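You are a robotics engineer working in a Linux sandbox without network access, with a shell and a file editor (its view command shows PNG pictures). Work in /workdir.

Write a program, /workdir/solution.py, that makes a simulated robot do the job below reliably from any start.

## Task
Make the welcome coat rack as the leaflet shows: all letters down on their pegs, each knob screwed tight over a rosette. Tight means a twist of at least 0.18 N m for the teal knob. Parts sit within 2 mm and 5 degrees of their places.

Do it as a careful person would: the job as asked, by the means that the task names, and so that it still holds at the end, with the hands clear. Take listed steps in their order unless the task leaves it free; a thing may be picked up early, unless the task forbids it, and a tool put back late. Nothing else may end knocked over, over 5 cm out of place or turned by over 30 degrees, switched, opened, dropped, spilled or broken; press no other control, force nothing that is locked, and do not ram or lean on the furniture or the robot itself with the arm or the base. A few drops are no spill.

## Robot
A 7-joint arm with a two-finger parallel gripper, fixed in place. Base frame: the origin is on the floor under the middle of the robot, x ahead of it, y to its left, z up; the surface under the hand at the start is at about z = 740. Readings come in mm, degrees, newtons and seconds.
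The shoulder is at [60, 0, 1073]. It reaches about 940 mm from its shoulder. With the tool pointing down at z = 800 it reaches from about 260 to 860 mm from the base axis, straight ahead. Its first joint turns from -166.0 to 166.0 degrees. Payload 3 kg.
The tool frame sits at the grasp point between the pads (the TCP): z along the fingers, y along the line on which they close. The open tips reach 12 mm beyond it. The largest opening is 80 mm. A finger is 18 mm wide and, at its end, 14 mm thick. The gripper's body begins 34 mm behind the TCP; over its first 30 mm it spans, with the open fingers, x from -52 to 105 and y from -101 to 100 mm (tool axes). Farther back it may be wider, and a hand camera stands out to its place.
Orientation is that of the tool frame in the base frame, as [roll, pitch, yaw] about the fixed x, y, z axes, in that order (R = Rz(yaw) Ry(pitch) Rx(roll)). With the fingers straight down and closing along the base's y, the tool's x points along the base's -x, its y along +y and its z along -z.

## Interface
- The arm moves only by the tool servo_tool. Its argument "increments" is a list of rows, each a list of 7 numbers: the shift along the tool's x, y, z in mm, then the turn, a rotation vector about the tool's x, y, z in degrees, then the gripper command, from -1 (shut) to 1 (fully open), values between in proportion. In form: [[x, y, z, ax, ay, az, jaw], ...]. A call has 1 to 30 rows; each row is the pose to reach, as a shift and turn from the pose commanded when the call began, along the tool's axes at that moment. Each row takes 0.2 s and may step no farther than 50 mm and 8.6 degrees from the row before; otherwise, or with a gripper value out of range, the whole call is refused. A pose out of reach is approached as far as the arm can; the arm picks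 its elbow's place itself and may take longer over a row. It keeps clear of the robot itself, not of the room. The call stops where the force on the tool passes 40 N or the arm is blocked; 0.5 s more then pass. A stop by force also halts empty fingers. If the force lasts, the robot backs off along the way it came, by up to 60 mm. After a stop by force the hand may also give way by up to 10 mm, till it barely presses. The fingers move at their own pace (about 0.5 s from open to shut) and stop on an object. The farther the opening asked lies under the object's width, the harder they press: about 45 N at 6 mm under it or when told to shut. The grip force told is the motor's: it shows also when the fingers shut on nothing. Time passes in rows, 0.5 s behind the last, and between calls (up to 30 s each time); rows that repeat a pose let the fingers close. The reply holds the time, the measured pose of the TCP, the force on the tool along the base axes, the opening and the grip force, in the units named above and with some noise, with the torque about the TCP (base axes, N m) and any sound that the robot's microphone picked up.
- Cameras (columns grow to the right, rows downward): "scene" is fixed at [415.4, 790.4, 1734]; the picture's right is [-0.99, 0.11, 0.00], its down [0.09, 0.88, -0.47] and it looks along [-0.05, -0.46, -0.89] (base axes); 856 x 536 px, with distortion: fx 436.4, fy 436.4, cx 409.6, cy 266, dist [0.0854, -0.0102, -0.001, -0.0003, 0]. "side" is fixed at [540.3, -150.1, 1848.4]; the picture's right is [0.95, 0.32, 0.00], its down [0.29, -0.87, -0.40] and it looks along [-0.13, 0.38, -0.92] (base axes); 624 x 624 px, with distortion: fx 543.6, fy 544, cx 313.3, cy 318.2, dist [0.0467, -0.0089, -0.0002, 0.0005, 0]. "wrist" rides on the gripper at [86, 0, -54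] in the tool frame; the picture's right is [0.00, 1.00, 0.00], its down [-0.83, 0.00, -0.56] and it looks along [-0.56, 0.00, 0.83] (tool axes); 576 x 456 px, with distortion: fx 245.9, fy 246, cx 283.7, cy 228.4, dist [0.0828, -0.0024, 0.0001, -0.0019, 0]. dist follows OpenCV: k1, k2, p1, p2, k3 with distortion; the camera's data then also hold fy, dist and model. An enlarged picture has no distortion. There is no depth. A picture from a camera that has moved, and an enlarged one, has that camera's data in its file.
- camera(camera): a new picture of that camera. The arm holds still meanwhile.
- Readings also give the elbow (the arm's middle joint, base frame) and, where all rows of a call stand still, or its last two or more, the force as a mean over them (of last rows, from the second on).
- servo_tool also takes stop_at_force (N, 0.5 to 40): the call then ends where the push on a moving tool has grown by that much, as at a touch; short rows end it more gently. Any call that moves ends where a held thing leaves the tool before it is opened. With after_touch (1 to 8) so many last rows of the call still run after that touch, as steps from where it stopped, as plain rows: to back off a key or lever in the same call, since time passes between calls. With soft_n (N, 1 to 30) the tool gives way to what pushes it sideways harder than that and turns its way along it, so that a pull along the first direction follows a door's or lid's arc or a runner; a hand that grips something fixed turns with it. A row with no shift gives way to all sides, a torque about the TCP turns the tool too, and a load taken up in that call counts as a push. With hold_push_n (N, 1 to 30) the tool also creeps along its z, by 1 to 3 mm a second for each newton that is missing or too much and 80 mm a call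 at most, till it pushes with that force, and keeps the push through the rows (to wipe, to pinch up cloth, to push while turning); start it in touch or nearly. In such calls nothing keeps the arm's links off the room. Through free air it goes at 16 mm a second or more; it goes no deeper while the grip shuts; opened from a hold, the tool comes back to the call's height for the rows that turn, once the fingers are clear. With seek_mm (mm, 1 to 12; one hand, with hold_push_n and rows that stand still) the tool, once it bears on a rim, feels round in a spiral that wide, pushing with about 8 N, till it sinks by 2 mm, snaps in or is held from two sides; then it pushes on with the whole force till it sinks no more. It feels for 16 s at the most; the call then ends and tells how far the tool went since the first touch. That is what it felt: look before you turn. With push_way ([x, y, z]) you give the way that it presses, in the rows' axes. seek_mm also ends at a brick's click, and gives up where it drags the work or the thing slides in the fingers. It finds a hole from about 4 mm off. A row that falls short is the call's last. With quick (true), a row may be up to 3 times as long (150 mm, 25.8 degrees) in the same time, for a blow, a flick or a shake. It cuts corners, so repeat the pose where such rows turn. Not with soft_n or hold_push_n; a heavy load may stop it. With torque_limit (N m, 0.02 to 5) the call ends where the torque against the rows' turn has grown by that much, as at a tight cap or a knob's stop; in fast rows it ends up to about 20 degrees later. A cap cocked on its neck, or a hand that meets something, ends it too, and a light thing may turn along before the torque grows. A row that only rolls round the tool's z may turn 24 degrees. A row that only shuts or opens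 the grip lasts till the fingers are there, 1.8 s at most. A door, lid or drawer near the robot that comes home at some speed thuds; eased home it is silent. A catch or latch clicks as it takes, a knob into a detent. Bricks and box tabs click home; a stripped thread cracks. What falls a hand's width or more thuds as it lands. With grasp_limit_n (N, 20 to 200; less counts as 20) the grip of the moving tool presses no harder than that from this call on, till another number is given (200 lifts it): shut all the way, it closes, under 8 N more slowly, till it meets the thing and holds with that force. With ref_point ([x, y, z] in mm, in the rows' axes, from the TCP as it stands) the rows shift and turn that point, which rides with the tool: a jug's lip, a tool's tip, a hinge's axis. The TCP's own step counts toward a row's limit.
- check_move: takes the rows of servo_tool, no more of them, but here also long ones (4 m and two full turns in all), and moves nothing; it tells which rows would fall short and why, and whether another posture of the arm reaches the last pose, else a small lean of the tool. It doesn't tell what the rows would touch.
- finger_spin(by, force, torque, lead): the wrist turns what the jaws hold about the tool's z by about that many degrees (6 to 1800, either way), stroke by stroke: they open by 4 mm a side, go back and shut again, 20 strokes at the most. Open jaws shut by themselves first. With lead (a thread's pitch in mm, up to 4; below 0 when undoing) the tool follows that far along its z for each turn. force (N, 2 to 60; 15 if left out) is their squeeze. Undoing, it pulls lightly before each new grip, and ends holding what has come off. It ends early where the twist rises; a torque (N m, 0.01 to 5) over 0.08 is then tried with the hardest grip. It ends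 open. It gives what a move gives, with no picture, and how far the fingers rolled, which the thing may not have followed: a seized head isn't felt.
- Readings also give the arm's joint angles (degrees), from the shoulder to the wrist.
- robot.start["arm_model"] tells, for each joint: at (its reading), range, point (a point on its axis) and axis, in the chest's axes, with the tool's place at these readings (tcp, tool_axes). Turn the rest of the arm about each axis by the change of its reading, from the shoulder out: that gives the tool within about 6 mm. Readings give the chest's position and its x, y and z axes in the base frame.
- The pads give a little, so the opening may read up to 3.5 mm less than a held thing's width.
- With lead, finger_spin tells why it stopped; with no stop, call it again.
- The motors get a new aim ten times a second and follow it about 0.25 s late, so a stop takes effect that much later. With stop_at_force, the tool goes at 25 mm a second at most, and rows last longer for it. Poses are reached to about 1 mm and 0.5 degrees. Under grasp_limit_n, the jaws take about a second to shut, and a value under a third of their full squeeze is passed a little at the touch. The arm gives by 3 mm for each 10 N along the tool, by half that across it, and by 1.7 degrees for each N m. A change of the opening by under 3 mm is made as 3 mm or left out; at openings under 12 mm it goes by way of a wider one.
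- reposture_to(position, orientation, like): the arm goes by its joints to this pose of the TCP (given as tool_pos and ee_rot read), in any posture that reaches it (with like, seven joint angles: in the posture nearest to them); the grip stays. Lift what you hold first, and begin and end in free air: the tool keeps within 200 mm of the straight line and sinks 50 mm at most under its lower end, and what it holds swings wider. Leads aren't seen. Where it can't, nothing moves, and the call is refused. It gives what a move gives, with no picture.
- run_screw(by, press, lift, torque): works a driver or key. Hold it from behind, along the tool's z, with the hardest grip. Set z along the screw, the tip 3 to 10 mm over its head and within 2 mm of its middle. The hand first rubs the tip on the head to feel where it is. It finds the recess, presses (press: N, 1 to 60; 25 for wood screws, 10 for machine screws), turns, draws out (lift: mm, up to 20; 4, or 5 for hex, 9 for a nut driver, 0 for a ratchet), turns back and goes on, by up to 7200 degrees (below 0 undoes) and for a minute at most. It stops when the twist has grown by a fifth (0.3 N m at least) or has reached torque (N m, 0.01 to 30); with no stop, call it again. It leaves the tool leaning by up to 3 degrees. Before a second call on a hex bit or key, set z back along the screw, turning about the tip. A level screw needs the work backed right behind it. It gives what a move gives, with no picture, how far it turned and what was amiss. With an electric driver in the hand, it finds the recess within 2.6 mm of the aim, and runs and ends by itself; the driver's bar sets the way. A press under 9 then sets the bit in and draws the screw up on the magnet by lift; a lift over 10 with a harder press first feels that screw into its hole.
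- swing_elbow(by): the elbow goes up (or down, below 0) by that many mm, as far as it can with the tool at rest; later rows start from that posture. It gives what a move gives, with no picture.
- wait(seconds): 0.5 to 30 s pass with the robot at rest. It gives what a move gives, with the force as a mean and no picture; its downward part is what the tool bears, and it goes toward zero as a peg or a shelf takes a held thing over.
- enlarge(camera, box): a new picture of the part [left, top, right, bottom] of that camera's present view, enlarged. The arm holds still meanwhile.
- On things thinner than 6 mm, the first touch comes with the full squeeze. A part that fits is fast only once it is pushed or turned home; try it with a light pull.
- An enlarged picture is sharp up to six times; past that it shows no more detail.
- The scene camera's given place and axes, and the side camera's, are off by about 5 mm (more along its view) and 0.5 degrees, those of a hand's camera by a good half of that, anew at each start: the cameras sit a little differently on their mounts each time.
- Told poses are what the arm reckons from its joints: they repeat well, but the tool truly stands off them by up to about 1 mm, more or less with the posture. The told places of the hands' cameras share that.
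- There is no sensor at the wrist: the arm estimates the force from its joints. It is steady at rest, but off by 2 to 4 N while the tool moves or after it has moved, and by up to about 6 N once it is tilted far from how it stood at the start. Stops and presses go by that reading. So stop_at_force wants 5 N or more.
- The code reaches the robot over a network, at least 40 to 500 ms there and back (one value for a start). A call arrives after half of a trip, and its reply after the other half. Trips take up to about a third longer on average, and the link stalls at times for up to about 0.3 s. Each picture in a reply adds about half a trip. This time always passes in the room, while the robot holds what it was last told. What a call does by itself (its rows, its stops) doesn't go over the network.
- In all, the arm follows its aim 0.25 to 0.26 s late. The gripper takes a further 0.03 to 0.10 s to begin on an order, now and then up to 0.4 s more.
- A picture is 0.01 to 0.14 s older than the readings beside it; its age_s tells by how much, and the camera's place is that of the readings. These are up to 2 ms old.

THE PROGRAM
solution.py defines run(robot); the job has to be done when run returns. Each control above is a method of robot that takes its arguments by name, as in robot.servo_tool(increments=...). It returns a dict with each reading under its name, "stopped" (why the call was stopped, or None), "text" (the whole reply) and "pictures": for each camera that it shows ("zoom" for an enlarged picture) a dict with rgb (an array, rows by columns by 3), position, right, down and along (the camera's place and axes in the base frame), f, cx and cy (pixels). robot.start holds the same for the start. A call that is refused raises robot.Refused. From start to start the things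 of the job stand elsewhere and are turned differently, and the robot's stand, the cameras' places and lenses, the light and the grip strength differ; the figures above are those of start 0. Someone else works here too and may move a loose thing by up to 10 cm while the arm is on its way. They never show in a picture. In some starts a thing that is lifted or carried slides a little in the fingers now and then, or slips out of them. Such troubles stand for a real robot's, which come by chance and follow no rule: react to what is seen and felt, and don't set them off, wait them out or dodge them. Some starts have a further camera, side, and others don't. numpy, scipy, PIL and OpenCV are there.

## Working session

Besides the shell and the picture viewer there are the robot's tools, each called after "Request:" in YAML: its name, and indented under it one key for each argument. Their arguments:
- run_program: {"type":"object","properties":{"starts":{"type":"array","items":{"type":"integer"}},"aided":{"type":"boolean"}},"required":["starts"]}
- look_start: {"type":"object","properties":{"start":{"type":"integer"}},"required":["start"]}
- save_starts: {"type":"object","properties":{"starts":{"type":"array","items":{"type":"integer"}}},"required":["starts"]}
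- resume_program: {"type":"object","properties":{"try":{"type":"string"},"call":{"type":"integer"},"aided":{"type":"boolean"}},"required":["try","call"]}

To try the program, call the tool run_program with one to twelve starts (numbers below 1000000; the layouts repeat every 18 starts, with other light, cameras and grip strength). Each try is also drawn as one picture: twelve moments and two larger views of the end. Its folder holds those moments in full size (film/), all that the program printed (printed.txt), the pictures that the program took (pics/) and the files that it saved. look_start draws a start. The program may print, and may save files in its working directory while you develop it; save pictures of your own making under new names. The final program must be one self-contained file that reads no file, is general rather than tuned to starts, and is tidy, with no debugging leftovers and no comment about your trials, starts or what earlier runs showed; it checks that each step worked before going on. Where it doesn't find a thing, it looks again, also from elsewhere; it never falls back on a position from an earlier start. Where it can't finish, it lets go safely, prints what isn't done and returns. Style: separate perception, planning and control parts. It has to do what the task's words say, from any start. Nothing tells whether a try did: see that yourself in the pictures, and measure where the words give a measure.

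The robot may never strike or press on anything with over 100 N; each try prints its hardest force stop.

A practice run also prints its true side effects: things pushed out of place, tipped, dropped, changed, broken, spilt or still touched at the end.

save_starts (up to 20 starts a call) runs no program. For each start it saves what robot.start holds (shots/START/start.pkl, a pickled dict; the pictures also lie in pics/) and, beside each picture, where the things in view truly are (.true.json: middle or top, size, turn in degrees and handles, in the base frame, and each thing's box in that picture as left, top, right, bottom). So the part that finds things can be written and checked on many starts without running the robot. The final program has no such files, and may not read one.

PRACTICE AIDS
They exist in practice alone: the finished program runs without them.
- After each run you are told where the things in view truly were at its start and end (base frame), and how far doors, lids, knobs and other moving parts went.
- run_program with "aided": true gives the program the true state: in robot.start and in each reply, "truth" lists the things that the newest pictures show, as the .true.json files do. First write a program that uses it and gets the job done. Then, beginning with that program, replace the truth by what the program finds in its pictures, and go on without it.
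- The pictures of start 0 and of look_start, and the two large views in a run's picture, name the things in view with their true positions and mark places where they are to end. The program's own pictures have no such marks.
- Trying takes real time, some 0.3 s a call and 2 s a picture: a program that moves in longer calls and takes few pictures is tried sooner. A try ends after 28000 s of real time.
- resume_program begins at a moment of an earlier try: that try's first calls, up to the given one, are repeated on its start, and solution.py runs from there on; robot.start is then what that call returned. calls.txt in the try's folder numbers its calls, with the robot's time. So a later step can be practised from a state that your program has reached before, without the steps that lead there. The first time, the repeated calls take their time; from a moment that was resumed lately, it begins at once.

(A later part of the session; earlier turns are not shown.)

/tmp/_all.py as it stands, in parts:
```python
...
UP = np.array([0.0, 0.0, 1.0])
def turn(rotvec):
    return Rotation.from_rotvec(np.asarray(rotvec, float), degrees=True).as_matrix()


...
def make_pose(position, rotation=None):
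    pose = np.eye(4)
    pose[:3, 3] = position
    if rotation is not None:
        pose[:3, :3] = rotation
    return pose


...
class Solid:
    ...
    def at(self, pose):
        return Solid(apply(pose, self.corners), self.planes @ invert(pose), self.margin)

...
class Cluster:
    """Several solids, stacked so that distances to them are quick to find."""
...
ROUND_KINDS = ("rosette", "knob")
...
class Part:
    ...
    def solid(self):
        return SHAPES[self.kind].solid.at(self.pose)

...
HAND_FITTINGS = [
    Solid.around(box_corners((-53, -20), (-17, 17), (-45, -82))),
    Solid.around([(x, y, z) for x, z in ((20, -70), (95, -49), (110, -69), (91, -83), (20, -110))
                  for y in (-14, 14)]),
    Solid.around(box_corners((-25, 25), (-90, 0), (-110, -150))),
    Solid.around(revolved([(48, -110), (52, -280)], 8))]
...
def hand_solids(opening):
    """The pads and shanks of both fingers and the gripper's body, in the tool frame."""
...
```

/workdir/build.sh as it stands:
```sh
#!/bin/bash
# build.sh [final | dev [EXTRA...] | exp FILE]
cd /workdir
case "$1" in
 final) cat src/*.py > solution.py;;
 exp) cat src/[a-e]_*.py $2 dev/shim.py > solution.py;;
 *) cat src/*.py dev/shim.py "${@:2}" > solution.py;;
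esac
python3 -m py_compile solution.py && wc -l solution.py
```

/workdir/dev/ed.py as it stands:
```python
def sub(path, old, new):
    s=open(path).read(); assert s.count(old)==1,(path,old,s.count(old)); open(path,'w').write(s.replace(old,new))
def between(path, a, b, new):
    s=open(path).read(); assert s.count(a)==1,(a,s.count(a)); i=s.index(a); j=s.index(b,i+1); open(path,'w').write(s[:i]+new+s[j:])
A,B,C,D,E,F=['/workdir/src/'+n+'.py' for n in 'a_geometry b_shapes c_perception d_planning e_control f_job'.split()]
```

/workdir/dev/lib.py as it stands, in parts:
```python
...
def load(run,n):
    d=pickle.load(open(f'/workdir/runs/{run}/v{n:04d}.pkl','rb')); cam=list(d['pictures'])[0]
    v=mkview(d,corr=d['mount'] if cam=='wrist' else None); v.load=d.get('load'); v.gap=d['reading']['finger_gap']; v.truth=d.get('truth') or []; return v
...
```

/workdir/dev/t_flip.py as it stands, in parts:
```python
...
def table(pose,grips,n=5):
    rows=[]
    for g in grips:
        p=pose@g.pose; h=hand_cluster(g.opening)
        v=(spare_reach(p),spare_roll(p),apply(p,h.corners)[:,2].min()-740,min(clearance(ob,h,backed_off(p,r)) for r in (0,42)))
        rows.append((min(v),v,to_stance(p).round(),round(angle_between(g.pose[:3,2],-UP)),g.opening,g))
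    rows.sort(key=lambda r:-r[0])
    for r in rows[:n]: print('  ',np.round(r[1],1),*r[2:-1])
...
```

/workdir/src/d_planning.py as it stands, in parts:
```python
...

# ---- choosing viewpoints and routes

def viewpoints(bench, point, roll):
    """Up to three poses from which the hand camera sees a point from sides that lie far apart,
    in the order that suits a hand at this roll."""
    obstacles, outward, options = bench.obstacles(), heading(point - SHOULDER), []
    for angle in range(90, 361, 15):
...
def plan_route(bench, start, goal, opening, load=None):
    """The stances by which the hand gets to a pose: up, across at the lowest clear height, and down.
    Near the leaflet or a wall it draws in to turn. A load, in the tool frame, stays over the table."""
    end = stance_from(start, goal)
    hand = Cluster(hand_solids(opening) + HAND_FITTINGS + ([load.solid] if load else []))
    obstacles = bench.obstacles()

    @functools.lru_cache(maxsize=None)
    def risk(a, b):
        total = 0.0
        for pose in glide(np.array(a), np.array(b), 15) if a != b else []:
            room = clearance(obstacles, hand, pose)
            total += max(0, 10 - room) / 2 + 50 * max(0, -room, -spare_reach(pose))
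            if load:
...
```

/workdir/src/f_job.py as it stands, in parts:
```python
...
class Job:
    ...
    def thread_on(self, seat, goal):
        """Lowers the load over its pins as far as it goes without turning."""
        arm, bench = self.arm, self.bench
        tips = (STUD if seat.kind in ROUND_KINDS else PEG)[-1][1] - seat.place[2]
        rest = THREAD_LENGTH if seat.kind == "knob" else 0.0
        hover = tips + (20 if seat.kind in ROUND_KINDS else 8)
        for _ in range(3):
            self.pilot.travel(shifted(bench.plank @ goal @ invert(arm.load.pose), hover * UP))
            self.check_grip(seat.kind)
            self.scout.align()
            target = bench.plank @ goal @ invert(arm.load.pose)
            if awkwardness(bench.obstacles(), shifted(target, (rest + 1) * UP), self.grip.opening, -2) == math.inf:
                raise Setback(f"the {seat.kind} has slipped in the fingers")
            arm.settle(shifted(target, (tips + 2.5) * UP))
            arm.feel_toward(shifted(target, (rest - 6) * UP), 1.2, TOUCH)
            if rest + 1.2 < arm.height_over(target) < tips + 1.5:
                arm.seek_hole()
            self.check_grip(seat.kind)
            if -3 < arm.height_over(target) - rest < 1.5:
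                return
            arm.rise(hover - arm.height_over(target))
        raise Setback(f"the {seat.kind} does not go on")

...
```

```bash
cd /workdir && cat src/c_perception.py
```

```text
# ======================================================================================
# Perception: from pictures to poses
# ======================================================================================

TABLE_HEIGHT = 740.0
WOOD_TONE = np.array([4.79, 4.56, 4.23])


def told_pose(picture):
    axes = np.column_stack([picture["right"], picture["down"], picture["along"]])
    return make_pose(picture["position"], Rotation.from_matrix(axes).as_matrix())


class View:
    """A picture with its camera's geometry, and the solids known to stand in its way."""

    def __init__(self, picture, pose=None, screens=()):
        self.pose = told_pose(picture) if pose is None else pose
        self.focal = np.array([picture["f"], picture.get("fy", picture["f"])])
        self.centre = np.array([picture["cx"], picture["cy"]])
        self.lens = picture.get("dist", np.zeros(5))
        self.size = np.array(picture["rgb"].shape[1::-1])
        self.screens = list(screens)
        self.light = picture["rgb"].astype(np.float32) + 8
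        tone = np.log(self.light[::2, ::2])
        wood = tone[(np.abs(np.diff(tone - WOOD_TONE)) < 0.14).all(axis=2)]
        self.wood = np.median(wood, axis=0) if len(wood) > 800 else WOOD_TONE

    @property
    def eye(self):
        return self.pose[:3, 3]

    def project(self, points):
        local = (points - self.eye) @ self.pose[:3, :3]
        x, y = np.clip(local[:, :2] / np.maximum(local[:, 2:], 1e-3), -2.5, 2.5).T
        k1, k2, p1, p2, k3 = self.lens
        r2 = x * x + y * y
        gain = 1 + r2 * (k1 + r2 * (k2 + r2 * k3))
        bent = np.c_[x * gain + 2 * p1 * x * y + p2 * (r2 + 2 * x * x),
                     y * gain + 2 * p2 * x * y + p1 * (r2 + 2 * y * y)]
        return bent * self.focal + self.centre

    def shows(self, points, screens=()):
        """For each point, whether it is in the picture and behind nothing that is known."""
        pixels = self.project(points)
        seen = ((pixels > 4) & (pixels < self.size - 5)).all(axis=1)
        for screen in [*self.screens, *screens]:
            seen[seen] = ~screen.hides(points[seen], self.eye)
        return seen

    def colours(self, pixels):
        return np.stack([map_coordinates(self.light[..., channel], [pixels[..., 1], pixels[..., 0]],
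                                         order=1, mode="nearest") for channel in range(3)], axis=-1)

    def tones(self, points):
        """The logarithm of each point's colour, relative to that of the table's wood."""
        return np.log(self.colours(self.project(points))) - self.wood

    def contrast(self, pixels, normals, offsets):
        """How sharply the colour changes along each normal, at each of the evenly spaced offsets."""
        colours = self.colours(pixels[:, None] + offsets[None, :, None] * normals[:, None])
        pitch = offsets[1] - offsets[0]
        slope = gaussian_filter1d(colours, 0.7 / pitch, axis=1, order=1, mode="nearest") / pitch
        slope /= colours.mean(axis=1, keepdims=True)
        grey = slope.mean(axis=2, keepdims=True)
        return np.linalg.norm(0.3 * grey + 1.5 * (slope - grey), axis=2)


# ---- fitting a shape's edges to a picture

EDGE_CONTRAST = 0.02
TRIAL_STEPS = np.random.default_rng(0).normal(size=(3000, 6)) * np.linspace(0, 3, 3000).clip(0, 1)[:, None]


@dataclass
class Fit:
    pose: np.ndarray
    support: float = 0.0
    edge_count: int = 0
    information: np.ndarray = None


def expected_edges(view, shape, pose, pivot, screens):
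    """The shape's visible edges: pixels, normals, expected scatter, and how steps of the pivot
    frame move each along its normal."""
    points, along, slack = shape.edges(apply(invert(pose), view.eye))
    points, along = apply(pose, points), along @ pose[:3, :3].T
    seen = view.shows(points, screens)
    points, along, slack = points[seen], along[seen], slack[seen]
    pixels = view.project(points)
    normals = unit(view.project(points + 0.1 * along) - pixels)[:, ::-1] * [1, -1]
    local = apply(invert(pivot), points)
    motion = np.column_stack([((view.project(apply(nudged(pivot, 0.01 * step), local)) - pixels)
                               * normals).sum(axis=1) * 100 for step in np.eye(6)])
    scatter = np.hypot(0.5, slack * np.linalg.norm(motion[:, :3], axis=1))
    return pixels, normals, scatter, motion


def shift_merits(view, pixels, normals, shifts):
    """For each row of shifts along the normals, how much contrast the shifted edges lie on."""
    reach = min(math.ceil(np.abs(shifts).max()) + 2, 80)
    contrast = view.contrast(pixels, normals, np.arange(-reach, reach + 0.1, 0.5))
    merit = gaussian_filter1d(contrast / (contrast + 2 * EDGE_CONTRAST), 1 + 0.2 * shifts.std(), axis=1)
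    index = np.clip(np.round(2 * (shifts + reach)).astype(int), 0, 4 * reach)
    return merit[np.arange(len(pixels)), index].sum(axis=1)


def nearest_edges(view, pixels, normals, reach):
    """For each expected edge, the offset of the real one beside it; NaN where there is none."""
    offsets = np.arange(-reach.max() - 2, reach.max() + 2, 0.25)
    contrast = view.contrast(pixels, normals, offsets)
    before, here, after = contrast[:, :-2], contrast[:, 1:-1], contrast[:, 2:]
    nearness = np.maximum(1 - (offsets[1:-1] / reach[:, None]) ** 2, 0)
    merit = np.sqrt(here) * nearness * ((here >= before) & (here > after) & (here > EDGE_CONTRAST))
    best = np.arange(len(pixels)), merit.argmax(axis=1)
    bend = np.minimum((before - 2 * here + after)[best], -1e-9)
    found = offsets[1:-1][best[1]] + 0.125 * (before - after)[best] / bend
    return np.where(merit[best] > 0, found, np.nan)


def fit_shape(views, shape, guess, spread, pivot=None, screens=(), search=True):
    """The pose near the guess at which the shape's edges lie on those of the pictures.

    spread gives the doubt about the guess, as a step of the pivot frame (the shape's own if none)."""
    pivot = guess if pivot is None else pivot
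    hold, spread = invert(pivot) @ guess, np.maximum(spread, 1e-3)
    moved = pivot
    for stage in [1.0, 0.4] * search + [None] * 3:
        sets = [(view, *expected_edges(view, shape, moved @ hold, moved, screens)) for view in views]
        sets = [edges for edges in sets if len(edges[1]) >= 20]
        if not sets:
            return Fit(guess)
        if stage:
            steps = TRIAL_STEPS * stage * spread
            merits = sum(shift_merits(view, pixels, normals, steps @ motion.T)
                         for view, pixels, normals, _, motion in sets)
            moved = nudged(moved, steps[merits.argmax()])
            continue
        offsets, scatter, motion = (np.concatenate(column) for column in zip(*(
            (nearest_edges(view, pixels, normals, 1.5 + 2.5 * scatter), scatter, motion)
            for view, pixels, normals, scatter, motion in sets)))
        found = np.isfinite(offsets)
        rows, targets = (motion / scatter[:, None])[found], (offsets / scatter)[found]
        drift, step = step_between(pivot, moved), np.zeros(6)
        for _ in range(6):
            weighted = rows / (1 + (targets - rows @ step) ** 2)[:, None]
            information = weighted.T @ rows
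            step = np.linalg.solve(information + np.diag(spread ** -2),
                                   weighted.T @ targets - drift / spread ** 2)
        moved = nudged(moved, step)
    support = (np.abs(targets - rows @ step) < 1).sum() / len(offsets)
    return Fit(moved @ hold, support, len(offsets), information)


def mount_correction(views, fits):
    """How the hand camera truly sits against its told place, and where the plank truly lies, from
    fits of the plank in several uncorrected views."""
    level = fits[0].pose
    level = level_pose(*level[:2, 3], TABLE_HEIGHT + PLANK_THICKNESS, heading(level[:3, 0]))
    doubt = np.array([3, 3, 3, 0.4, 0.4, 0.4, 50, 50, 1.0, 0.05, 0.05, 10])
    roots = [np.linalg.cholesky(np.linalg.inv(np.linalg.inv(fit.information) + np.diag(
        [0.02, 0.02, 0.02, 0.001, 0.001, 0.001]))).T for fit in fits]

    def misfit(values):
        plank = nudged(level, values[6:])
        return np.concatenate([values / doubt] + [
            root @ step_between(fit.pose, view.pose @ invert(nudged(view.pose, values[:6])) @ plank)
            for view, fit, root in zip(views, fits, roots)])

    values = least_squares(misfit, np.zeros(12), loss="soft_l1", f_scale=2.0).x
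    return values[:6], nudged(level, values[6:])


# ---- finding things in a map of the table

class Overhead:
    """Views blended into a map of a level patch, as if seen from straight above."""

    def __init__(self, views, frame, size, grain, screens=()):
        self.frame, self.grain = frame, grain
        self.half = np.ceil(np.divide(size, 2 * grain)).astype(int)
        xs, ys = np.meshgrid(*(np.arange(-n, n + 1) * grain for n in self.half))
        self.points = apply(frame, at_height(np.c_[xs.ravel(), ys.ravel()], 0))
        total, weight = np.zeros((xs.size, 3)), np.zeros(xs.size)
        for view in views:
            seen = view.shows(self.points, screens)
            sight = view.eye - self.points[seen]
            worth = (sight[:, 2] / (sight ** 2).sum(axis=1) * 300) ** 6
            total[seen] += view.tones(self.points[seen]) * worth[:, None]
            weight[seen] += worth
        self.seen = (weight > 0).reshape(xs.shape)
        tone = total / np.maximum(weight, 1e-30)[:, None]
        self.tones = np.float32(tone.reshape(*xs.shape, 3))
        self.red, self.blue = self.tones[..., 0], self.tones[..., 2]

    def stencil(self, draw, size, yaw):
        """The values of draw at the points of a square patch that is turned by yaw."""
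        count = math.ceil(size / 2 / self.grain)
        xs, ys = np.meshgrid(*[np.arange(-count, count + 1) * self.grain] * 2)
        return np.float32(draw(np.stack([xs, ys], axis=-1) @ turn([0, 0, yaw])[:2, :2]))

    def matches(self, layer, draw, size, yaws, least, apart, normalised=False):
        """The (score, pose) of places where the layer looks like draw, best first. draw gives +1
        on the thing, -1 around it and 0 elsewhere."""
        best, best_yaw = np.full(layer.shape, -np.inf), np.zeros(layer.shape)
        for yaw in yaws:
            stencil = self.stencil(draw, size, yaw)
            inside, around = np.float32(stencil > 0), np.float32(stencil < 0)
            score = self.mean(layer, inside) - self.mean(layer, around)
            if normalised:
                both, share = inside + around, inside.sum() / (inside + around).sum()
                variance = self.mean(layer ** 2, both) - self.mean(layer, both) ** 2
                score *= np.sqrt(share * (1 - share) / (variance + 0.01))
            best_yaw[score > best] = yaw
            best = np.maximum(best, score)
        found = []
        while best.max() > least and len(found) < 12:
            row, column = np.unravel_index(best.argmax(), best.shape)
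            place = (np.array([column, row]) - self.half) * self.grain
            found.append((best.max(), self.frame @ level_pose(*place, 0, best_yaw[row, column])))
            cv2.circle(best, (int(column), int(row)), int(apart / self.grain), -np.inf, -1)
        return found

    @staticmethod
    def mean(layer, mask):
        return cv2.filter2D(layer, -1, mask / mask.sum(), borderType=cv2.BORDER_CONSTANT)


def framed_box(points, half, border):
    beyond = (np.abs(points) - half).max(axis=-1)
    return 2.0 * (beyond < 0) - (beyond < border)


def find_plank(views, around, size, shoulder):
    """The plank's rough pose in a square about a point, turned with its pegs away from the robot."""
    top = Overhead(views, level_pose(*around[:2], TABLE_HEIGHT + PLANK_THICKNESS), (size, size), 4.0)
    blueness = np.clip(top.blue - top.red - 0.45, -0.4, 0.4) * top.seen
    found = top.matches(blueness, lambda p: framed_box(p, PLANK_HALF, 30), 580, range(0, 180, 2), 0.3, size)
    if not found:
        return None
    pose = found[0][1]
    return pose if pose[:3, 1] @ (pose[:3, 3] - shoulder) > 0 else pose @ level_pose(0, 0, 0, 180)


@dataclass
class Table:
    """The table top: a frame at its middle, turned about like the plank, and half its sides."""
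    frame: np.ndarray
    half: np.ndarray

    def margin(self, points):
        """How far inside the edges each point lies."""
        return (self.half - np.abs(apply(invert(self.frame), points)[..., :2])).min(axis=-1)


def find_table(views, plank):
    frame = shifted(plank @ level_pose(0, 100, 0), -PLANK_THICKNESS * UP)
    top = Overhead(views, frame, (1500, 1100), 3.0)
    wood = top.seen & (np.abs(top.red - top.blue) < 0.22) & (top.red > -0.9)
    wood = cv2.morphologyEx(np.uint8(wood), cv2.MORPH_OPEN, np.ones((7, 7)))
    wood[PLANK.solid.at(plank).grown(40).distance(top.points).reshape(wood.shape) < 0] = 1
    labels = cv2.connectedComponents(wood)[1]
    cells = np.argwhere(labels == labels[top.half[1] - round(100 / top.grain), top.half[0]])
    points = (cells[:, ::-1] - top.half) * top.grain
    boxes = {yaw: np.percentile(points @ turn([0, 0, yaw])[:2, :2], [0.3, 99.7], axis=0)
             for yaw in np.arange(-25, 25.1, 0.5)}
    yaw = min(boxes, key=lambda yaw: np.prod(np.diff(boxes[yaw], axis=0)))
    low, high = boxes[yaw]
    return Table(frame @ level_pose(0, 0, 0, yaw) @ level_pose(*(low + high) / 2, 0), (high - low) / 2 + 3)


def find_leaflet(views, plank):
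    """The pose of the middle of the leaflet's lower edge, which stands behind the plank."""
    frame = shifted(plank @ level_pose(0, 190, 0), -PLANK_THICKNESS * UP)
    top = Overhead(views, frame, (900, 420), 3.0, [PLANK.solid.at(plank)])
    paper = np.clip(top.blue, 0, 0.7) * top.seen

    def lower_margin(points):
        points = points - [0, 9]
        return framed_box(points, (LEAFLET_HALF_WIDTH, 9), 24) * (points[..., 1] < 9)

    found = top.matches(paper, lower_margin, 490, range(-30, 31), 0.3, 900)
    return found[0][1] if found else None


def letter_stencil(kind):
    slab = SHAPES[kind].pieces[0]
    return lambda points: 2.0 * slab.covers(points) - (SHAPES[kind].solid.distance(
        np.dstack([points, np.ones(points.shape[:2])])) < 7)


def disc_stencil(radius):
    return lambda points: (2.0 * (np.linalg.norm(points, axis=-1) < radius)
                           - (np.linalg.norm(points, axis=-1) < radius + 8))


def likeness(kind, tones):
    """How much each tone looks like a part of this kind, from 0 to 1."""
    red, green, blue = np.moveaxis(tones, -1, 0)
    warmth, yellowness = red - green, green - blue
    gold = np.minimum(yellowness, warmth + 0.35) / 0.3
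    teal = np.minimum(0.57 * yellowness - 0.82 * warmth, -warmth) / 0.15
    pale = np.minimum((0.35 - np.abs(blue - red - 0.5)) / 0.15, (blue + 0.5) / 0.5)
    return np.clip({"rosette": gold, "knob": teal}.get(kind, pale), 0, 1)


def likely_places(views, table, screens):
    """The (score, kind, rough pose) of all that looks like a part lying on the table."""
    def overhead(height):
        top = Overhead(views, shifted(table.frame, height * UP), 2 * table.half + 60, 2.0, screens)
        return top, top.seen & (table.margin(top.points) > -5).reshape(top.seen.shape)

    top, valid = overhead(LETTER_THICKNESS)
    pale = np.clip(top.blue, 0, 1.2) * valid
    found = {kind: top.matches(pale, letter_stencil(kind), 106, range(0, 360, 6), 0.6, 40, True)
             for kind in LETTER_OUTLINES}
    top, valid = overhead(8.0)
    found["rosette"] = top.matches(likeness("rosette", top.tones) * valid, disc_stencil(24), 66, [0], 0.4, 40)
    top, valid = overhead(27.0)
    found["knob"] = top.matches(likeness("knob", top.tones) * valid, disc_stencil(18), 54, [0], 0.4, 34)
    return [(score, kind, shifted(pose, (table.frame[2, 3] - pose[2, 3]) * UP))
            for kind, places in found.items() for score, pose in places]


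def clearest_views(views, point, screens):
    """The views that show a point, those with the nearest and steepest look at it first."""
    def worth(view):
        sight = view.eye - point
        return sight[2] / (sight @ sight)

    around = point + at_height(arc(30, 30, count=6), 10)
    return sorted((view for view in views if view.shows(around, screens).sum() >= 4), key=worth, reverse=True)


YAW_GUESSES = {"O": range(0, 180, 15), "rosette": (0, 10, 20)}
LEAST_MERIT = {"rosette": 1.0, "knob": 1.0}


def fit_lying(view, kind, guess, doubt, screens):
    """The fit of a part that stands level at the guess's height, about doubt mm from the guess."""
    spread = np.array([doubt, doubt, 0.1, 0.05, 0.05, 0.0 if kind == "knob" else 4.0])
    return max((fit_shape([view], SHAPES[kind], guess @ level_pose(0, 0, 0, yaw), spread, screens=screens)
                for yaw in YAW_GUESSES.get(kind, (0,))), key=lambda fit: fit.support)


def find_parts(views, table, screens, wanted):
    """The parts on the table, as many of each kind as the list of wanted kinds has."""
    guesses = []
    for score, kind, pose in likely_places(views, table, screens):
        for view in clearest_views(views, pose[:3, 3], screens)[:2]:
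            fit = fit_lying(view, kind, pose, 3.0, screens)
            if score + fit.support > LEAST_MERIT.get(kind, 1.3):
                guesses.append((score + fit.support, Part(kind, fit.pose)))
    distinct, parts = [], []
    for _, part in sorted(guesses, key=lambda guess: -guess[0]):
        if all(level_distance(part.pose, other.pose) > 35 for other in distinct):
            distinct.append(part)
            if sum(other.kind == part.kind for other in parts) < wanted.count(part.kind):
                parts.append(part)
    return parts


# ---- finding a part that lies anyhow, as after a fall

def stray_places(views, table, kind, known):
    """The points of the table near which a kind's colour shows, beside the known solids; best first."""
    top = Overhead(views, table.frame, 2 * table.half + 60, 3.0, [solid.grown(4) for solid in known])
    valid = top.seen & (table.margin(top.points) > 0).reshape(top.seen.shape)
    found = top.matches(likeness(kind, top.tones) * valid, disc_stencil(24), 66, [0], 0.25, 70)
    return [pose[:3, 3] for _, pose in found]


def attitudes(kind):
    """Rotations that cover the ways in which a part can come to lie."""
    rotations = []
    for tilt in range(0, 181 if kind in ONE_SIDED_KINDS else 91, 30):
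        count = max(round(12 * math.sin(math.radians(tilt))), 1)
        rotations += [turn([*axis, 0]) for axis in arc(tilt, tilt, count=count)]
    yaws = (0,) if kind in ROUND_KINDS else range(0, 360, 15)
    return [rotation @ turn([0, 0, yaw]) for rotation in rotations for yaw in yaws]


def colour_cells(views, kind, points, screens):
    """For each point in space, how much it looks like a kind of part in every view that shows it."""
    value, witnesses = np.ones(len(points)), np.zeros(len(points))
    for view in views:
        seen = value > 0.3
        seen[seen] = view.shows(points[seen], screens)
        value[seen] = np.minimum(value[seen], likeness(kind, view.tones(points[seen])))
        witnesses += seen
    return value * (value > 0.3) * (witnesses > 1)


def placements(views, kind, point, screens):
    """For each attitude, the pose near a point in which the part's bulk lies most on its colour;
    best first."""
    grain, border = 2.5, 36
    places = np.moveaxis(np.mgrid[-90:90:grain, -90:90:grain, 1:70:grain], 0, -1) + [*point[:2], TABLE_HEIGHT]
    cells = colour_cells(views, kind, places.reshape(-1, 3), screens).reshape(places.shape[:3])
    anchors = np.random.default_rng(0).permutation(np.argwhere(cells > 0.5))[:6000]
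    padded = np.pad(cells, border)
    strides, found = np.array(padded.strides) // padded.itemsize, []
    for rotation in attitudes(kind) if len(anchors) else []:
        bulk = SHAPES[kind].bulk @ rotation.T
        offsets = np.round((bulk - bulk[0]) / grain).astype(int)
        scores = padded.ravel()[((anchors + border) @ strides)[:, None] + offsets @ strides].mean(axis=1)
        found.append((scores.max(), make_pose(places[tuple(anchors[scores.argmax()])] - bulk[0], rotation)))
    return [pose for score, pose in sorted(found, key=lambda entry: -entry[0]) if score > 0.3]


def fit_stray(views, kind, point, screens):
    """The fit of a part that lies in any attitude near a point, from close views of several sides."""
    shape, fits = SHAPES[kind], [Fit(pose) for pose in placements(views, kind, point, screens)]
    for count, shift, angle in ((48, 2.5, 9.0), (12, 1.5, 5.0), (4, 0.7, 2.5)):
        spread = np.repeat([shift, angle], 3)
        fits = [fit_shape(views, shape, fit.pose, spread, fit.pose @ shape.middle, screens) for fit in fits[:count]]
        fits.sort(key=lambda fit: (0.4 - fit.support) * max(fit.edge_count, 100))
    return fits[0] if fits else Fit(np.eye(4))
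```

```bash
cd /workdir/dev && python3 - <<'EOF'
from ed import *
sub(D,'''    hand = Cluster(hand_solids(opening) + HAND_FITTINGS + ([load.solid] if load else []))
''','''    carried = [load.solid, load.solid.at(make_pose(SLIDE * UP))] if load else []
    hand = Cluster(hand_solids(opening) + HAND_FITTINGS + carried)
''')
sub(D,'''    Near the leaflet or a wall it draws in to turn. A load, in the tool frame, stays over the table."""
''','''    Near the leaflet or a wall it draws in to turn. A load, in the tool frame, stays over the table and
    has room to slide down in the fingers."""
''')
sub(D,'''# ---- choosing viewpoints and routes

''','''# ---- choosing viewpoints and routes

SLIDE = 10.0


''')
sub(F,"hover = tips + (20 if seat.kind in ROUND_KINDS else 8)","hover = tips + (20 if seat.kind in ROUND_KINDS else 16)")
s=open(C).read().replace('TRIAL_STEPS','SEARCH_STEPS'); open(C,'w').write(s)
EOF
cd /workdir && cat dev/shim.py && cat dev/lg.sh && ./build.sh dev
```

```text
# ---- development shim
import pickle as _pk, time as _tm
_log = open('log.txt', 'w', buffering=1)
def log(*a): print(*a, file=_log)
np.set_printoptions(precision=2, suppress=True, linewidth=200)
class _Spy:
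    def __init__(s, robot): s._r = robot; s.start = robot.start; s.Refused = robot.Refused; s.n = 0; s.last = robot.start; s.truth = robot.start.get('truth')
    def __getattr__(s, name):
        def call(**kw):
            s.n += 1
            try: r = getattr(s._r, name)(**kw)
            except s.Refused as e: log('REFUSED', name, e); print('refused', name); s.n -= 1; raise
            if name in ('camera', 'enlarge'):
                d = dict(r); d['reading'] = {k: v for k, v in s.last.items() if k != 'pictures'}; d['load'] = _state.get('arm') and _state['arm'].load and (_state['arm'].load.kind, _state['arm'].load.pose); d['bench'] = _state.get('job') and _bench(); d['mount'] = _state.get('arm') and _state['arm'].mount
                _pk.dump(d, open(f'v{s.n:04d}.pkl', 'wb')); log(f'#{s.n} picture {kw}'); s.truth = r.get('truth')
            elif name == 'check_move': log(f'#{s.n} check', r['text'])
            else:
                s.last = r; o = {k: v for k, v in kw.items() if k not in ('increments', 'position', 'orientation', 'like')}
                extra = [x for x in r['text'].split('\n') if not any(x.startswith(k) for k in ('time', 'tool_pos', 'ee_rot', 'ft_force', 'moment', 'finger_gap', 'grip_force', 'chest', 'joints allow', 'elbow', 'joint angles', 'mean force')) and 'so far' not in x]
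                log(f'#{s.n} t{r["time"]} {name[:5]} n{len(kw.get("increments", []))}', o or '', r['tool_pos'], r['ee_rot'], 'F', r['ft_force'], 'gap', r['finger_gap'], 'j', [round(x) for x in r['joint angles']], *extra)
            return r
        return call
_state = {}
_init = Arm.__init__
def _init2(self, robot): _init(self, robot); _state['arm'] = self
Arm.__init__ = _init2
def _bench():
    b = _state['job'].bench
    return dict(plank=b.plank, table=b.table and (b.table.frame, b.table.half), leaflet=b.leaflet, filled=[s.filled for s in b.seats], loose=[(p.kind, p.pose) for p in b.loose], hint=_state.get('hint'))
if 'Job' in globals():
    _jinit = Job.__init__
    def _jinit2(self, robot): _jinit(self, robot); _state['job'] = self
    Job.__init__ = _jinit2
_fit = fit_shape
def fit_shape(view, shape, guess, spread, pivot=None, screens=(), search=True):
    f = _fit(view, shape, guess, spread, pivot, screens, search)
    if not _state.get('quiet'):
        name = [k for k, v in SHAPES.items() if v is shape] or ['plank']
        p = guess if pivot is None else pivot
        log('   fit', name[0], f'{f.support:.2f}/{f.edge_count}', step_between(p, f.pose @ invert(guess) @ p), 'at', f.pose[:3, 3])
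    return f
_find = find_parts
def find_parts(*a, **k):
    _state['quiet'] = True; r = _find(*a, **k); _state['quiet'] = False
    log('   parts', [(p.kind, *np.round(p.pose[:2, 3]).astype(int).tolist()) for p in r]); return r
_fs = fit_stray
def fit_stray(views, kind, *a):
    _state['quiet'] = True; f = _fs(views, kind, *a); _state['quiet'] = False; p = Part(kind, f.pose)
    log('   stray', kind, f'{f.support:.2f}/{f.edge_count}', p.middle, f'tilt {p.tilt:.1f} yaw {yaw_of(f.pose):.0f}'); return f
def _traced(cls, name, show=lambda *a: ''):
    inner = getattr(cls, name)
    def outer(self, *a, **k):
        log(f'>> {name}', show(*a))
        try: return inner(self, *a, **k)
        except Setback as e:
            if not getattr(e, 'seen', 0):
                e.seen = 1; log('!! SETBACK', e); print(f'#{_state["arm"].robot.n} {name}: {str(e)[:70]}')
            raise
    setattr(cls, name, outer)
def _tr(t):
    a, b = to_stance(t.pick_pose), to_stance(t.goal @ t.grip.pose)
    return f'{t.part.kind} {"seat" if t.seat else "HOOK" if t.grip.hooks else "RELOC"} cost {t.cost:.1f} from {a.round(0)} to {b.round(0)} width {t.grip.width}'
if 'Job' in globals():
    _traced(Job, 'fill', lambda s: f'{s.kind} {s.place}'); _traced(Job, 'carry_out', _tr)
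    for _n in ('approach', 'recover', 'prepare', 'thread_on', 'screw_tight', 'lay_down', 'withdraw'): _traced(Job, _n)
    _traced(Pilot, 'park'); _traced(Scout, 'examine', lambda p: f'{p.kind} {p.middle}')
_run = run
def run(robot):
    _run(_Spy(robot))
#!/bin/bash
# lg.sh RUN FROM TO : log lines between two call numbers
awk -v a=$2 -v b=$3 '/^#[0-9]+/{n=substr($1,2)+0} n>=a && n<=b' /workdir/runs/$1/log.txt | grep -v ' picture ' | sed -e 's/the force on the tool changed by as much as was asked.*/TOUCH/' -e "s/{'stop_at_force': \([0-9]*\).0}/f\1/" -e 's/ servo / /' -e 's/; the commanded pose is now the measured one//' -e 's/, / /g' | cut -c1-${4:-210}
1963 solution.py
```

Request:
run_program:
  starts: [107,101,17]
  aided: true

```text
start 107: the program ran to its end; ended at 1197 s after 404 calls; force stops 0; side effects: none; picture: runs/028_start107/film.png
truly, at the start (base frame, mm): blue plank middle [460.0, 389.0, 761.0], turned -45.0 degrees; wooden w letter middle [367.0, 709.0, 748.0], turned -42.0 degrees; wooden e letter middle [64.0, 577.0, 748.0], turned 162.0 degrees; wooden l letter middle [228.0, 591.0, 748.0], turned -173.0 degrees; wooden c letter middle [454.0, 598.0, 748.0], turned 37.0 degrees; wooden o letter middle [153.0, 511.0, 748.0], turned 13.0 degrees; wooden m letter middle [271.0, 379.0, 748.0], turned 74.0 degrees; wooden e letter middle [113.0, 665.0, 748.0], turned 129.0 degrees; gilt rosette middle [384.0, 278.0, 745.0], turned -1.0 degrees; gilt rosette middle [694.0, 229.0, 745.0], turned 146.0 degrees; gilt rosette middle [902.0, 194.0, 745.0], turned 115.0 degrees; teal knob middle [483.0, 173.0, 758.0], turned 36.0 degrees; teal knob middle [799.0, 241.0, 758.0], turned -114.0 degrees; teal knob middle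 [744.0, 73.0, 758.0], turned 151.0 degrees
truly, at the end (base frame, mm): blue plank middle [458.0, 387.0, 761.0], turned -45.0 degrees; wooden w letter middle [365.0, 532.0, 770.0], turned -45.0 degrees; wooden e letter middle [411.0, 486.0, 770.0], turned -45.0 degrees; wooden l letter middle [445.0, 451.0, 770.0], turned -45.0 degrees; wooden c letter middle [482.0, 414.0, 770.0], turned -45.0 degrees; wooden o letter middle [524.0, 372.0, 770.0], turned -45.0 degrees; wooden m letter middle [571.0, 326.0, 770.0], turned -45.0 degrees; wooden e letter middle [614.0, 283.0, 770.0], turned -45.0 degrees; gilt rosette middle [430.0, 359.0, 767.0], turned -14.0 degrees; gilt rosette middle [328.0, 461.0, 767.0], turned -165.0 degrees; gilt rosette middle [533.0, 256.0, 767.0], turned -15.0 degrees; teal knob middle [328.0, 461.0, 790.0], turned 53.0 degrees; teal knob middle [533.0, 256.0, 790.0], turned -152.0 degrees; teal knob middle [430.0, 359.0, 790.0], turned -153.0 degrees; coat rack leaflet middle [723.0, 536.0, 873.0], turned -44.0 degrees
#166 thread_on: stopped in row 11: the held thing left the tool; the commanded pose is
#330 carry_out: stopped in row 5: the held thing left the tool; the commanded pose is 
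The coat rack is finished.

start 101: the program ran to its end; ended at 1147 s after 322 calls; force stops 0; side effects: none; picture: runs/028_start101/film.png
truly, at the start (base frame, mm): blue plank middle [535.0, 85.0, 761.0], turned -89.0 degrees; wooden w letter middle [499.0, 466.0, 748.0], turned 29.0 degrees; wooden e letter middle [340.0, 417.0, 748.0], turned -3.0 degrees; wooden l letter middle [377.0, 584.0, 748.0], turned 95.0 degrees; wooden c letter middle [595.0, 524.0, 748.0], turned -20.0 degrees; wooden o letter middle [463.0, 565.0, 748.0], turned 69.0 degrees; wooden m letter middle [380.0, 146.0, 748.0], turned 35.0 degrees; wooden e letter middle [369.0, 260.0, 748.0], turned 109.0 degrees; gilt rosette middle [472.0, -226.0, 745.0], turned 80.0 degrees; gilt rosette middle [367.0, -211.0, 745.0], turned 154.0 degrees; gilt rosette middle [392.0, -16.0, 745.0], turned 128.0 degrees; teal knob middle [560.0, -250.0, 758.0], turned 136.0 degrees; teal knob middle [749.0, -240.0, 758.0], turned -52.0 degrees; teal knob middle [780.0, -106.0, 758.0], turned 55.0 degrees
truly, at the end (base frame, mm): blue plank middle [535.0, 85.0, 761.0], turned -89.0 degrees; wooden w letter middle [569.0, 254.0, 770.0], turned -89.0 degrees; wooden e letter middle [570.0, 189.0, 770.0], turned -89.0 degrees; wooden l letter middle [571.0, 140.0, 770.0], turned -89.0 degrees; wooden c letter middle [572.0, 88.0, 770.0], turned -89.0 degrees; wooden o letter middle [572.0, 29.0, 770.0], turned 91.0 degrees; wooden m letter middle [573.0, -38.0, 770.0], turned -89.0 degrees; wooden e letter middle [574.0, -98.0, 770.0], turned -89.0 degrees; gilt rosette middle [498.0, -60.0, 767.0], turned 91.0 degrees; gilt rosette middle [493.0, 230.0, 767.0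], turned -89.0 degrees; gilt rosette middle [495.0, 84.0, 767.0], turned 151.0 degrees; teal knob middle [495.0, 84.0, 790.0], turned -170.0 degrees; teal knob middle [493.0, 229.0, 790.0], turned 1.0 degrees; teal knob middle [498.0, -61.0, 790.0], turned -21.0 degrees; coat rack leaflet middle [763.0, 183.0, 873.0], turned -96.0 degrees
The coat rack is finished.

start 17: the program ran to its end; ended at 1068 s after 322 calls; force stops 0; side effects: none; picture: runs/028_start17/film.png
truly, at the start (base frame, mm): blue plank middle [460.0, 389.0, 761.0], turned -45.0 degrees; wooden w letter middle [367.0, 709.0, 748.0], turned -42.0 degrees; wooden e letter middle [64.0, 577.0, 748.0], turned 162.0 degrees; wooden l letter middle [228.0, 591.0, 748.0], turned -173.0 degrees; wooden c letter middle [454.0, 598.0, 748.0], turned 37.0 degrees; wooden o letter middle [153.0, 511.0, 748.0], turned 13.0 degrees; wooden m letter middle [271.0, 379.0, 748.0], turned 74.0 degrees; wooden e letter middle [113.0, 665.0, 748.0], turned 129.0 degrees; gilt rosette middle [384.0, 278.0, 745.0], turned -1.0 degrees; gilt rosette middle [694.0, 229.0, 745.0], turned 146.0 degrees; gilt rosette middle [902.0, 194.0, 745.0], turned 115.0 degrees; teal knob middle [483.0, 173.0, 758.0], turned 36.0 degrees; teal knob middle [799.0, 241.0, 758.0], turned -114.0 degrees; teal knob middle [744.0, 73.0, 758.0], turned 151.0 degrees
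truly, at the end (base frame, mm): blue plank middle [459.0, 388.0, 761.0], turned -45.0 degrees; wooden w letter middle [366.0, 532.0, 770.0], turned -45.0 degrees; wooden e letter middle [412.0, 486.0, 770.0], turned -45.0 degrees; wooden l letter middle [446.0, 452.0, 770.0], turned -45.0 degrees; wooden c letter middle [483.0, 415.0, 770.0], turned -45.0 degrees; wooden o letter middle [525.0, 373.0, 770.0], turned -45.0 degrees; wooden m letter middle [572.0, 326.0, 770.0], turned -45.0 degrees; wooden e letter middle [615.0, 284.0, 770.0], turned -44.0 degrees; gilt rosette middle [431.0, 359.0, 767.0], turned -15.0 degrees; gilt rosette middle [328.0, 462.0, 767.0], turned -105.0 degrees; gilt rosette middle [534.0, 257.0, 767.0], turned -16.0 degrees; teal knob middle [328.0, 462.0, 790.0], turned 61.0 degrees; teal knob middle [431.0, 359.0, 790.0], turned -91.0 degrees; teal knob middle [533.0, 257.0, 790.0], turned -152.0 degrees; coat rack leaflet middle [723.0, 536.0, 873.0], turned -44.0 degrees
The coat rack is finished.
```

```bash
cd /workdir && for s in 107 101 17; do echo == $s; grep -c seek_mm runs/028_start$s/log.txt; grep -c '>> thread_on' runs/028_start$s/log.txt; grep SETBACK runs/028_start$s/log.txt; done; grep -A16 '>> thread_on' runs/028_start17/log.txt | head -60 | sed -e 's/the force on the tool changed by as much as was asked.*/TOUCH/' | cut -c1-200
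```

```text
== 107
0
14
!! SETBACK stopped in row 11: the held thing left the tool; the commanded pose is now the measured one
!! SETBACK stopped in row 5: the held thing left the tool; the commanded pose is now the measured one
== 101
1
13
== 17
2
13
>> thread_on 
#36 t69.6 servo n3  [383.9, 694.4, 824.4] [180.0, 0.1, -41.8] F [0.1, -0.6, -1.1] gap 55.4 j [59, 58, 10, 65, -10, 57, -69]
#37 t72.1 servo n9  [380.4, 518.6, 823.4] [-179.8, 0.3, -45.2] F [-0.1, 0.8, 0.5] gap 55.4 j [50, 32, 8, 114, -8, 34, -72]
#38 t73.1 servo n2  [381.7, 519.6, 809.4] [-179.8, 0.3, -45.2] F [-1.2, -1.9, -0.4] gap 55.4 j [50, 34, 8, 113, -8, 33, -71]
#39 picture {'camera': 'wrist'}
   fit W 0.97/227 [-1.43  0.05  0.8   0.11 -0.04 -0.07] at [365.58 535.7  793.72]
   fit plank 1.00/117 [ 0.42 -0.79 -0.68 -0.31  0.05 -0.02] at [460.43 389.46 762.02]
#40 t74.6 servo n3  [382.8, 517.5, 794.8] [179.6, 0.0, -45.2] F [0.0, -0.4, 0.7] gap 55.4 j [50, 36, 8, 113, -8, 33, -71]
#41 t75.9 servo n3  [383.0, 517.5, 795.4] [179.6, 0.0, -45.2] F [-0.3, -0.4, -0.7] gap 55.4 j [50, 35, 8, 113, -8, 33, -71]
#42 t77.1 servo n3  [381.6, 517.9, 796.0] [179.3, 0.1, -44.8] F [0.1, -0.9, 0.1] gap 55.4 j [50, 35, 8, 112, -8, 33, -72]
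#43 t78.3 servo n3  [382.8, 517.6, 795.7] [179.3, 0.1, -45.3] F [-1.2, -1.4, -1.5] gap 55.4 j [50, 36, 8, 112, -8, 33, -71]
#44 t82.9 servo n21 {'stop_at_force': 10.0} [382.5, 518.1, 777.3] [179.7, 0.2, -45.2] F [-1.2, -1.2, 2.1] gap 55.4 j [51, 38, 7, 112, -8, 31, -72] stopped in row 20: TOUCH
#45 t84.4 servo n3  [382.5, 518.2, 777.3] [179.7, 0.2, -45.2] F [-0.7, -0.6, 1.2] gap 68.6 j [51, 38, 7, 112, -8, 31, -72]
#46 t86.0 servo n5  [382.8, 517.6, 819.0] [179.7, 0.2, -45.2] F [0.4, -1.5, -1.7] gap 68.6 j [50, 32, 8, 113, -7, 35, -72]
#47 picture {'camera': 'wrist'}
   fit plank 1.00/130 [ 0.02  0.14 -0.35 -0.07  0.11  0.03] at [460.54 389.54 761.67]
   fit W 0.99/227 [-0.06  0.4  -0.34  0.34  0.14 -0.03] at [366.51 533.84 761.57]
--
>> thread_on 
#56 t99.4 servo n3  [68.0, 576.5, 822.5] [179.7, 0.4, -18.4] F [-0.5, -1.4, -1.6] gap 55.4 j [70, 29, 18, 121, -16, 32, -62]
#57 t106.0 servo n30  [410.3, 490.2, 823.8] [-179.8, 0.4, 134.9] F [-2.0, -1.0, -0.6] gap 55.4 j [80, 34, -26, 114, 23, 37, 84]
#58 t106.9 servo n1  [409.9, 490.6, 823.0] [-180.0, 0.0, 134.5] F [-0.4, -1.0, 0.6] gap 55.4 j [80, 34, -25, 115, 24, 36, 84]
#59 t107.9 servo n2  [410.9, 489.3, 807.7] [-179.6, -0.2, 134.5] F [-0.7, -1.0, -0.5] gap 55.4 j [79, 36, -24, 114, 25, 36, 83]
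#60 picture {'camera': 'wrist'}
   fit E 0.90/185 [-0.64  0.12  2.74  0.01  2.13  0.15] at [413.19 486.57 790.24]
   fit plank 0.98/220 [-0.02  0.27  0.91 -0.02 -0.29 -0.09] at [460.73 389.75 762.58]
#61 t109.4 servo n3  [409.1, 490.4, 796.8] [-179.6, 2.5, 134.5] F [-0.4, -0.8, 0.2] gap 55.4 j [80, 38, -25, 114, 23, 35, 86]
#62 t110.7 servo n3  [410.4, 490.8, 796.8] [-179.6, 2.5, 134.5] F [-0.2, -0.5, 0.0] gap 55.4 j [80, 38, -25, 113, 23, 35, 86]
#63 t111.9 servo n3  [410.0, 491.1, 797.8] [179.9, 2.7, 135.0] F [0.2, -0.5, -0.1] gap 55.4 j [81, 38, -25, 114, 23, 34, 86]
#64 t113.2 servo n3  [409.7, 490.4, 796.9] [-179.6, 2.5, 134.5] F [-0.2, 0.1, -0.3] gap 55.4 j [80, 38, -25, 113, 23, 35, 86]
#65 t117.8 servo n21 {'stop_at_force': 10.0} [409.8, 490.3, 779.1] [-180.0, 2.3, 134.5] F [0.4, -1.4, 1.0] gap 55.4 j [79, 40, -24, 113, 24, 33, 85] stopped in row 20: TOUCH
#66 t119.2 servo n3  [409.8, 490.4, 779.1] [-179.8, 2.8, 134.5] F [0.2, -1.3, -0.8] gap 68.2 j [80, 40, -24, 113, 24, 33, 86]
#67 t120.8 servo n5  [410.2, 490.3, 820.9] [-179.8, 2.8, 134.5] F [-1.4, -1.0, -1.6] gap 68.2 j [82, 35, -27, 114, 21, 37, 87]
#68 picture {'camera': 'wrist'}
   fit plank 0.96/334 [ 0.11 -0.25 -0.45  0.02 -0.01 -0.02] at [460.62 389.49 762.13]
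--
>> thread_on 
#76 t133.3 servo n3  [237.9, 592.8, 824.0] [-179.9, 0.2, -173.7] F [-0.3, -0.5, -1.4] gap 55.8 j [86, 33, -13, 112, 12, 36, 60]
#77 t139.1 servo n26  [438.5, 459.8, 822.5] [179.6, 0.0, -45.7] F [-1.5, -0.4, -0.4] gap 55.8 j [42, 30, 8, 117, -7, 34, -79]
#78 t140.2 servo n2  [438.6, 460.1, 808.5] [179.6, 0.0, -45.2] F [-0.2, -1.1, 0.0] gap 55.8 j [42, 32, 8, 116, -8, 33, -79]
#79 picture {'camera': 'wrist'}
   fit L 0.97/146 [-0.96  1.04  0.67 -0.06 -0.47  0.07] at [445.29 452.87 792.56]
   fit plank 0.98/197 [ 0.1   0.28 -0.07 -0.    0.12  0.07] at [460.88 389.62 762.06]
#80 t141.7 servo n3  [439.9, 460.7, 795.6] [179.6, 0.0, -45.2] F [0.2, -1.0, 0.3] gap 55.8 j [43, 34, 8, 116, -8, 32, -79]
#81 t143.0 servo n3  [441.0, 460.2, 795.4] [-180.0, -0.2, -45.2] F [0.0, -1.2, 0.4] gap 55.8 j [43, 34, 7, 116, -8, 31, -79]
#82 t144.2 servo n3  [440.3, 459.9, 795.3] [179.4, -0.4, -45.2] F [0.1, -0.7, -0.5] gap 55.8 j [43, 34, 7, 116, -8, 32, -78]
#83 t145.5 servo n3  [439.7, 461.3, 796.1] [179.8, -0.3, -45.5] F [-0.1, -0.8, -0.7] gap 55.8 j [43, 34, 7, 116, -8, 31, -78]
#84 t150.3 servo n22 {'stop_at_force': 10.0} [440.1, 460.4, 777.3] [-179.7, -0.1, -45.4] F [-0.3, -1.1, 0.9] gap 55.8 j [43, 36, 7, 116, -9, 29, -78] stopped in row 21: TOUCH
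#85 t151.5 servo n3  [440.9, 459.9, 777.2] [179.8, 0.0, -45.4] F [0.4, -0.4, 0.8] gap 67.5 j [43, 36, 7, 115, -9, 30, -78]
#86 t153.1 servo n5  [440.4, 460.3, 818.9] [179.8, 0.1, -45.4] F [-0.6, -1.0, -1.7] gap 67.5 j [42, 31, 9, 116, -8, 34, -79]
#87 picture {'camera': 'wrist'}
   fit plank 0.99/251 [-0.17 -0.11 -0.31 -0.08  0.07 -0.02] at [460.68 389.66 761.75]
   fit L 0.99/146 [ 0.09  0.25 -0.05  0.34  0.44  0.08] at [447.07 453.26 761.45]
--
>> thread_on 
#95 t167.0 servo n3  [456.1, 599.2, 823.1] [179.8, 0.1, -142.7] F [0.3, -1.8, -2.4] gap 55.0 j [63, 48, -8, 84, 8, 48, 15]
#96 t170.2 servo n13  [485.6, 414.2, 823.0] [-179.8, 0.0, 135.0] F [-0.3, -1.3, 0.2] gap 55.0 j [71, 33, -26, 116, 24, 36, 73]
#97 t171.2 servo n2  [485.2, 414.7, 808.3] [-179.6, 0.1, 134.6] F [0.0, -0.5, -0.2] gap 55.0 j [70, 35, -25, 116, 25, 35, 73]
#98 picture {'camera': 'wrist'}
   fit C 0.87/171 [-0.77 -0.27  0.63  0.12 -0.1   0.27] at [485.39 414.24 792.48]
```

View /workdir/runs/028_start107/film.png

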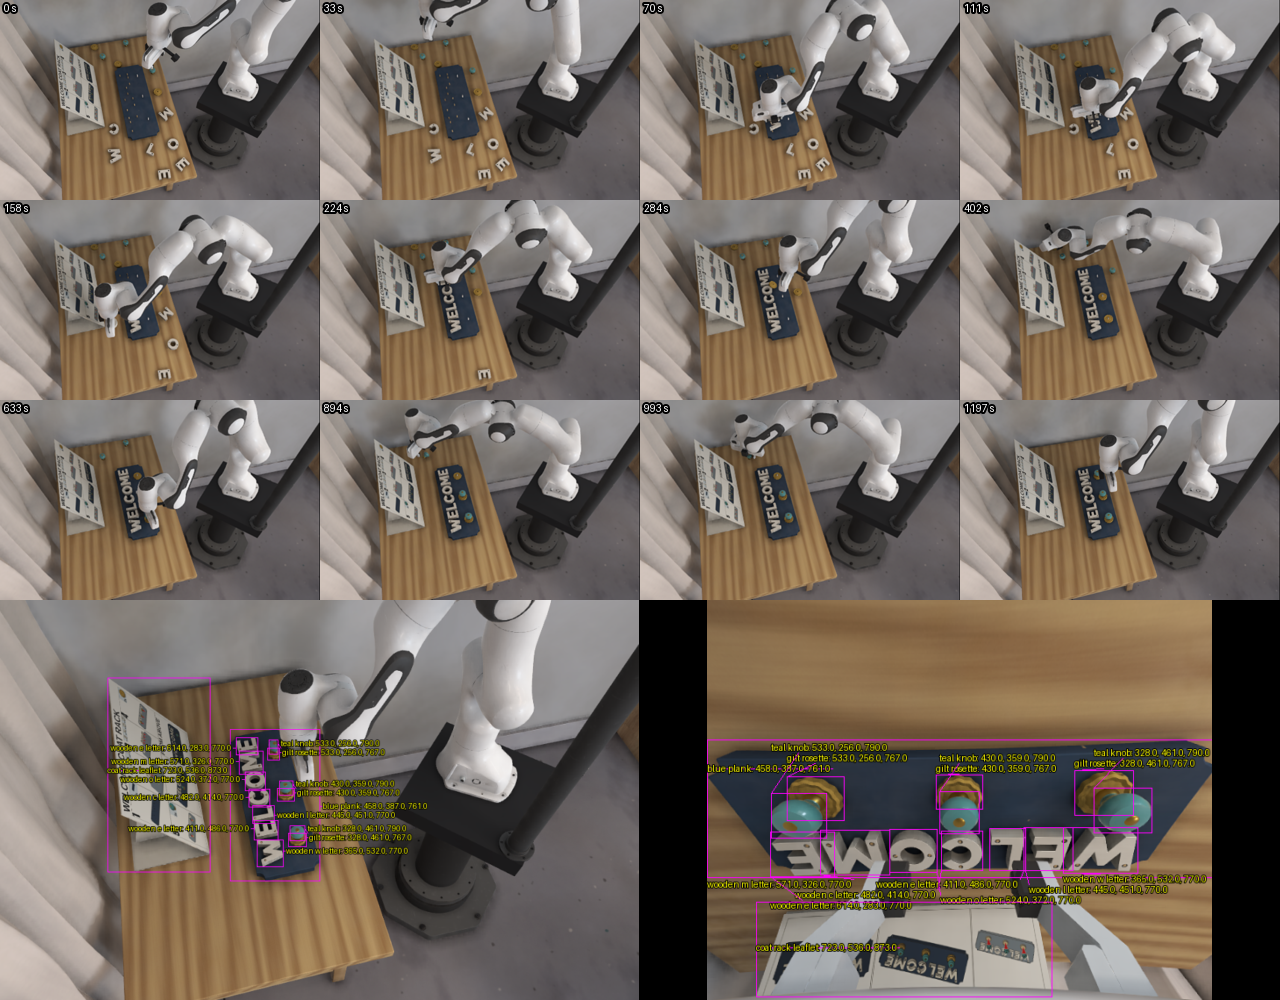

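```bash
cd /workdir && for d in runs/025_start* runs/027_start*; do echo $d $(grep -c seek_mm $d/log.txt) $(grep -c '>> thread_on' $d/log.txt); done; ./build.sh final && cp solution.py dev/final_v2.py && awk 'length>120' solution.py | wc -l && python3 -m pyflakes solution.py 2>&1 | head; grep -n -i -E 'open\(|pickle|truth|trial|debug' solution.py
```

```text
runs/025_start17 0 14
runs/025_start37 0 13
runs/025_start38 0 13
runs/025_start41 0 13
runs/025_start44 0 13
runs/025_start45 1 14
runs/025_start47 0 13
runs/025_start49 0 13
runs/025_start50 0 13
runs/027_start101 0 13
runs/027_start107 0 13
1892 solution.py
0
python3.13: No module named pyflakes
```

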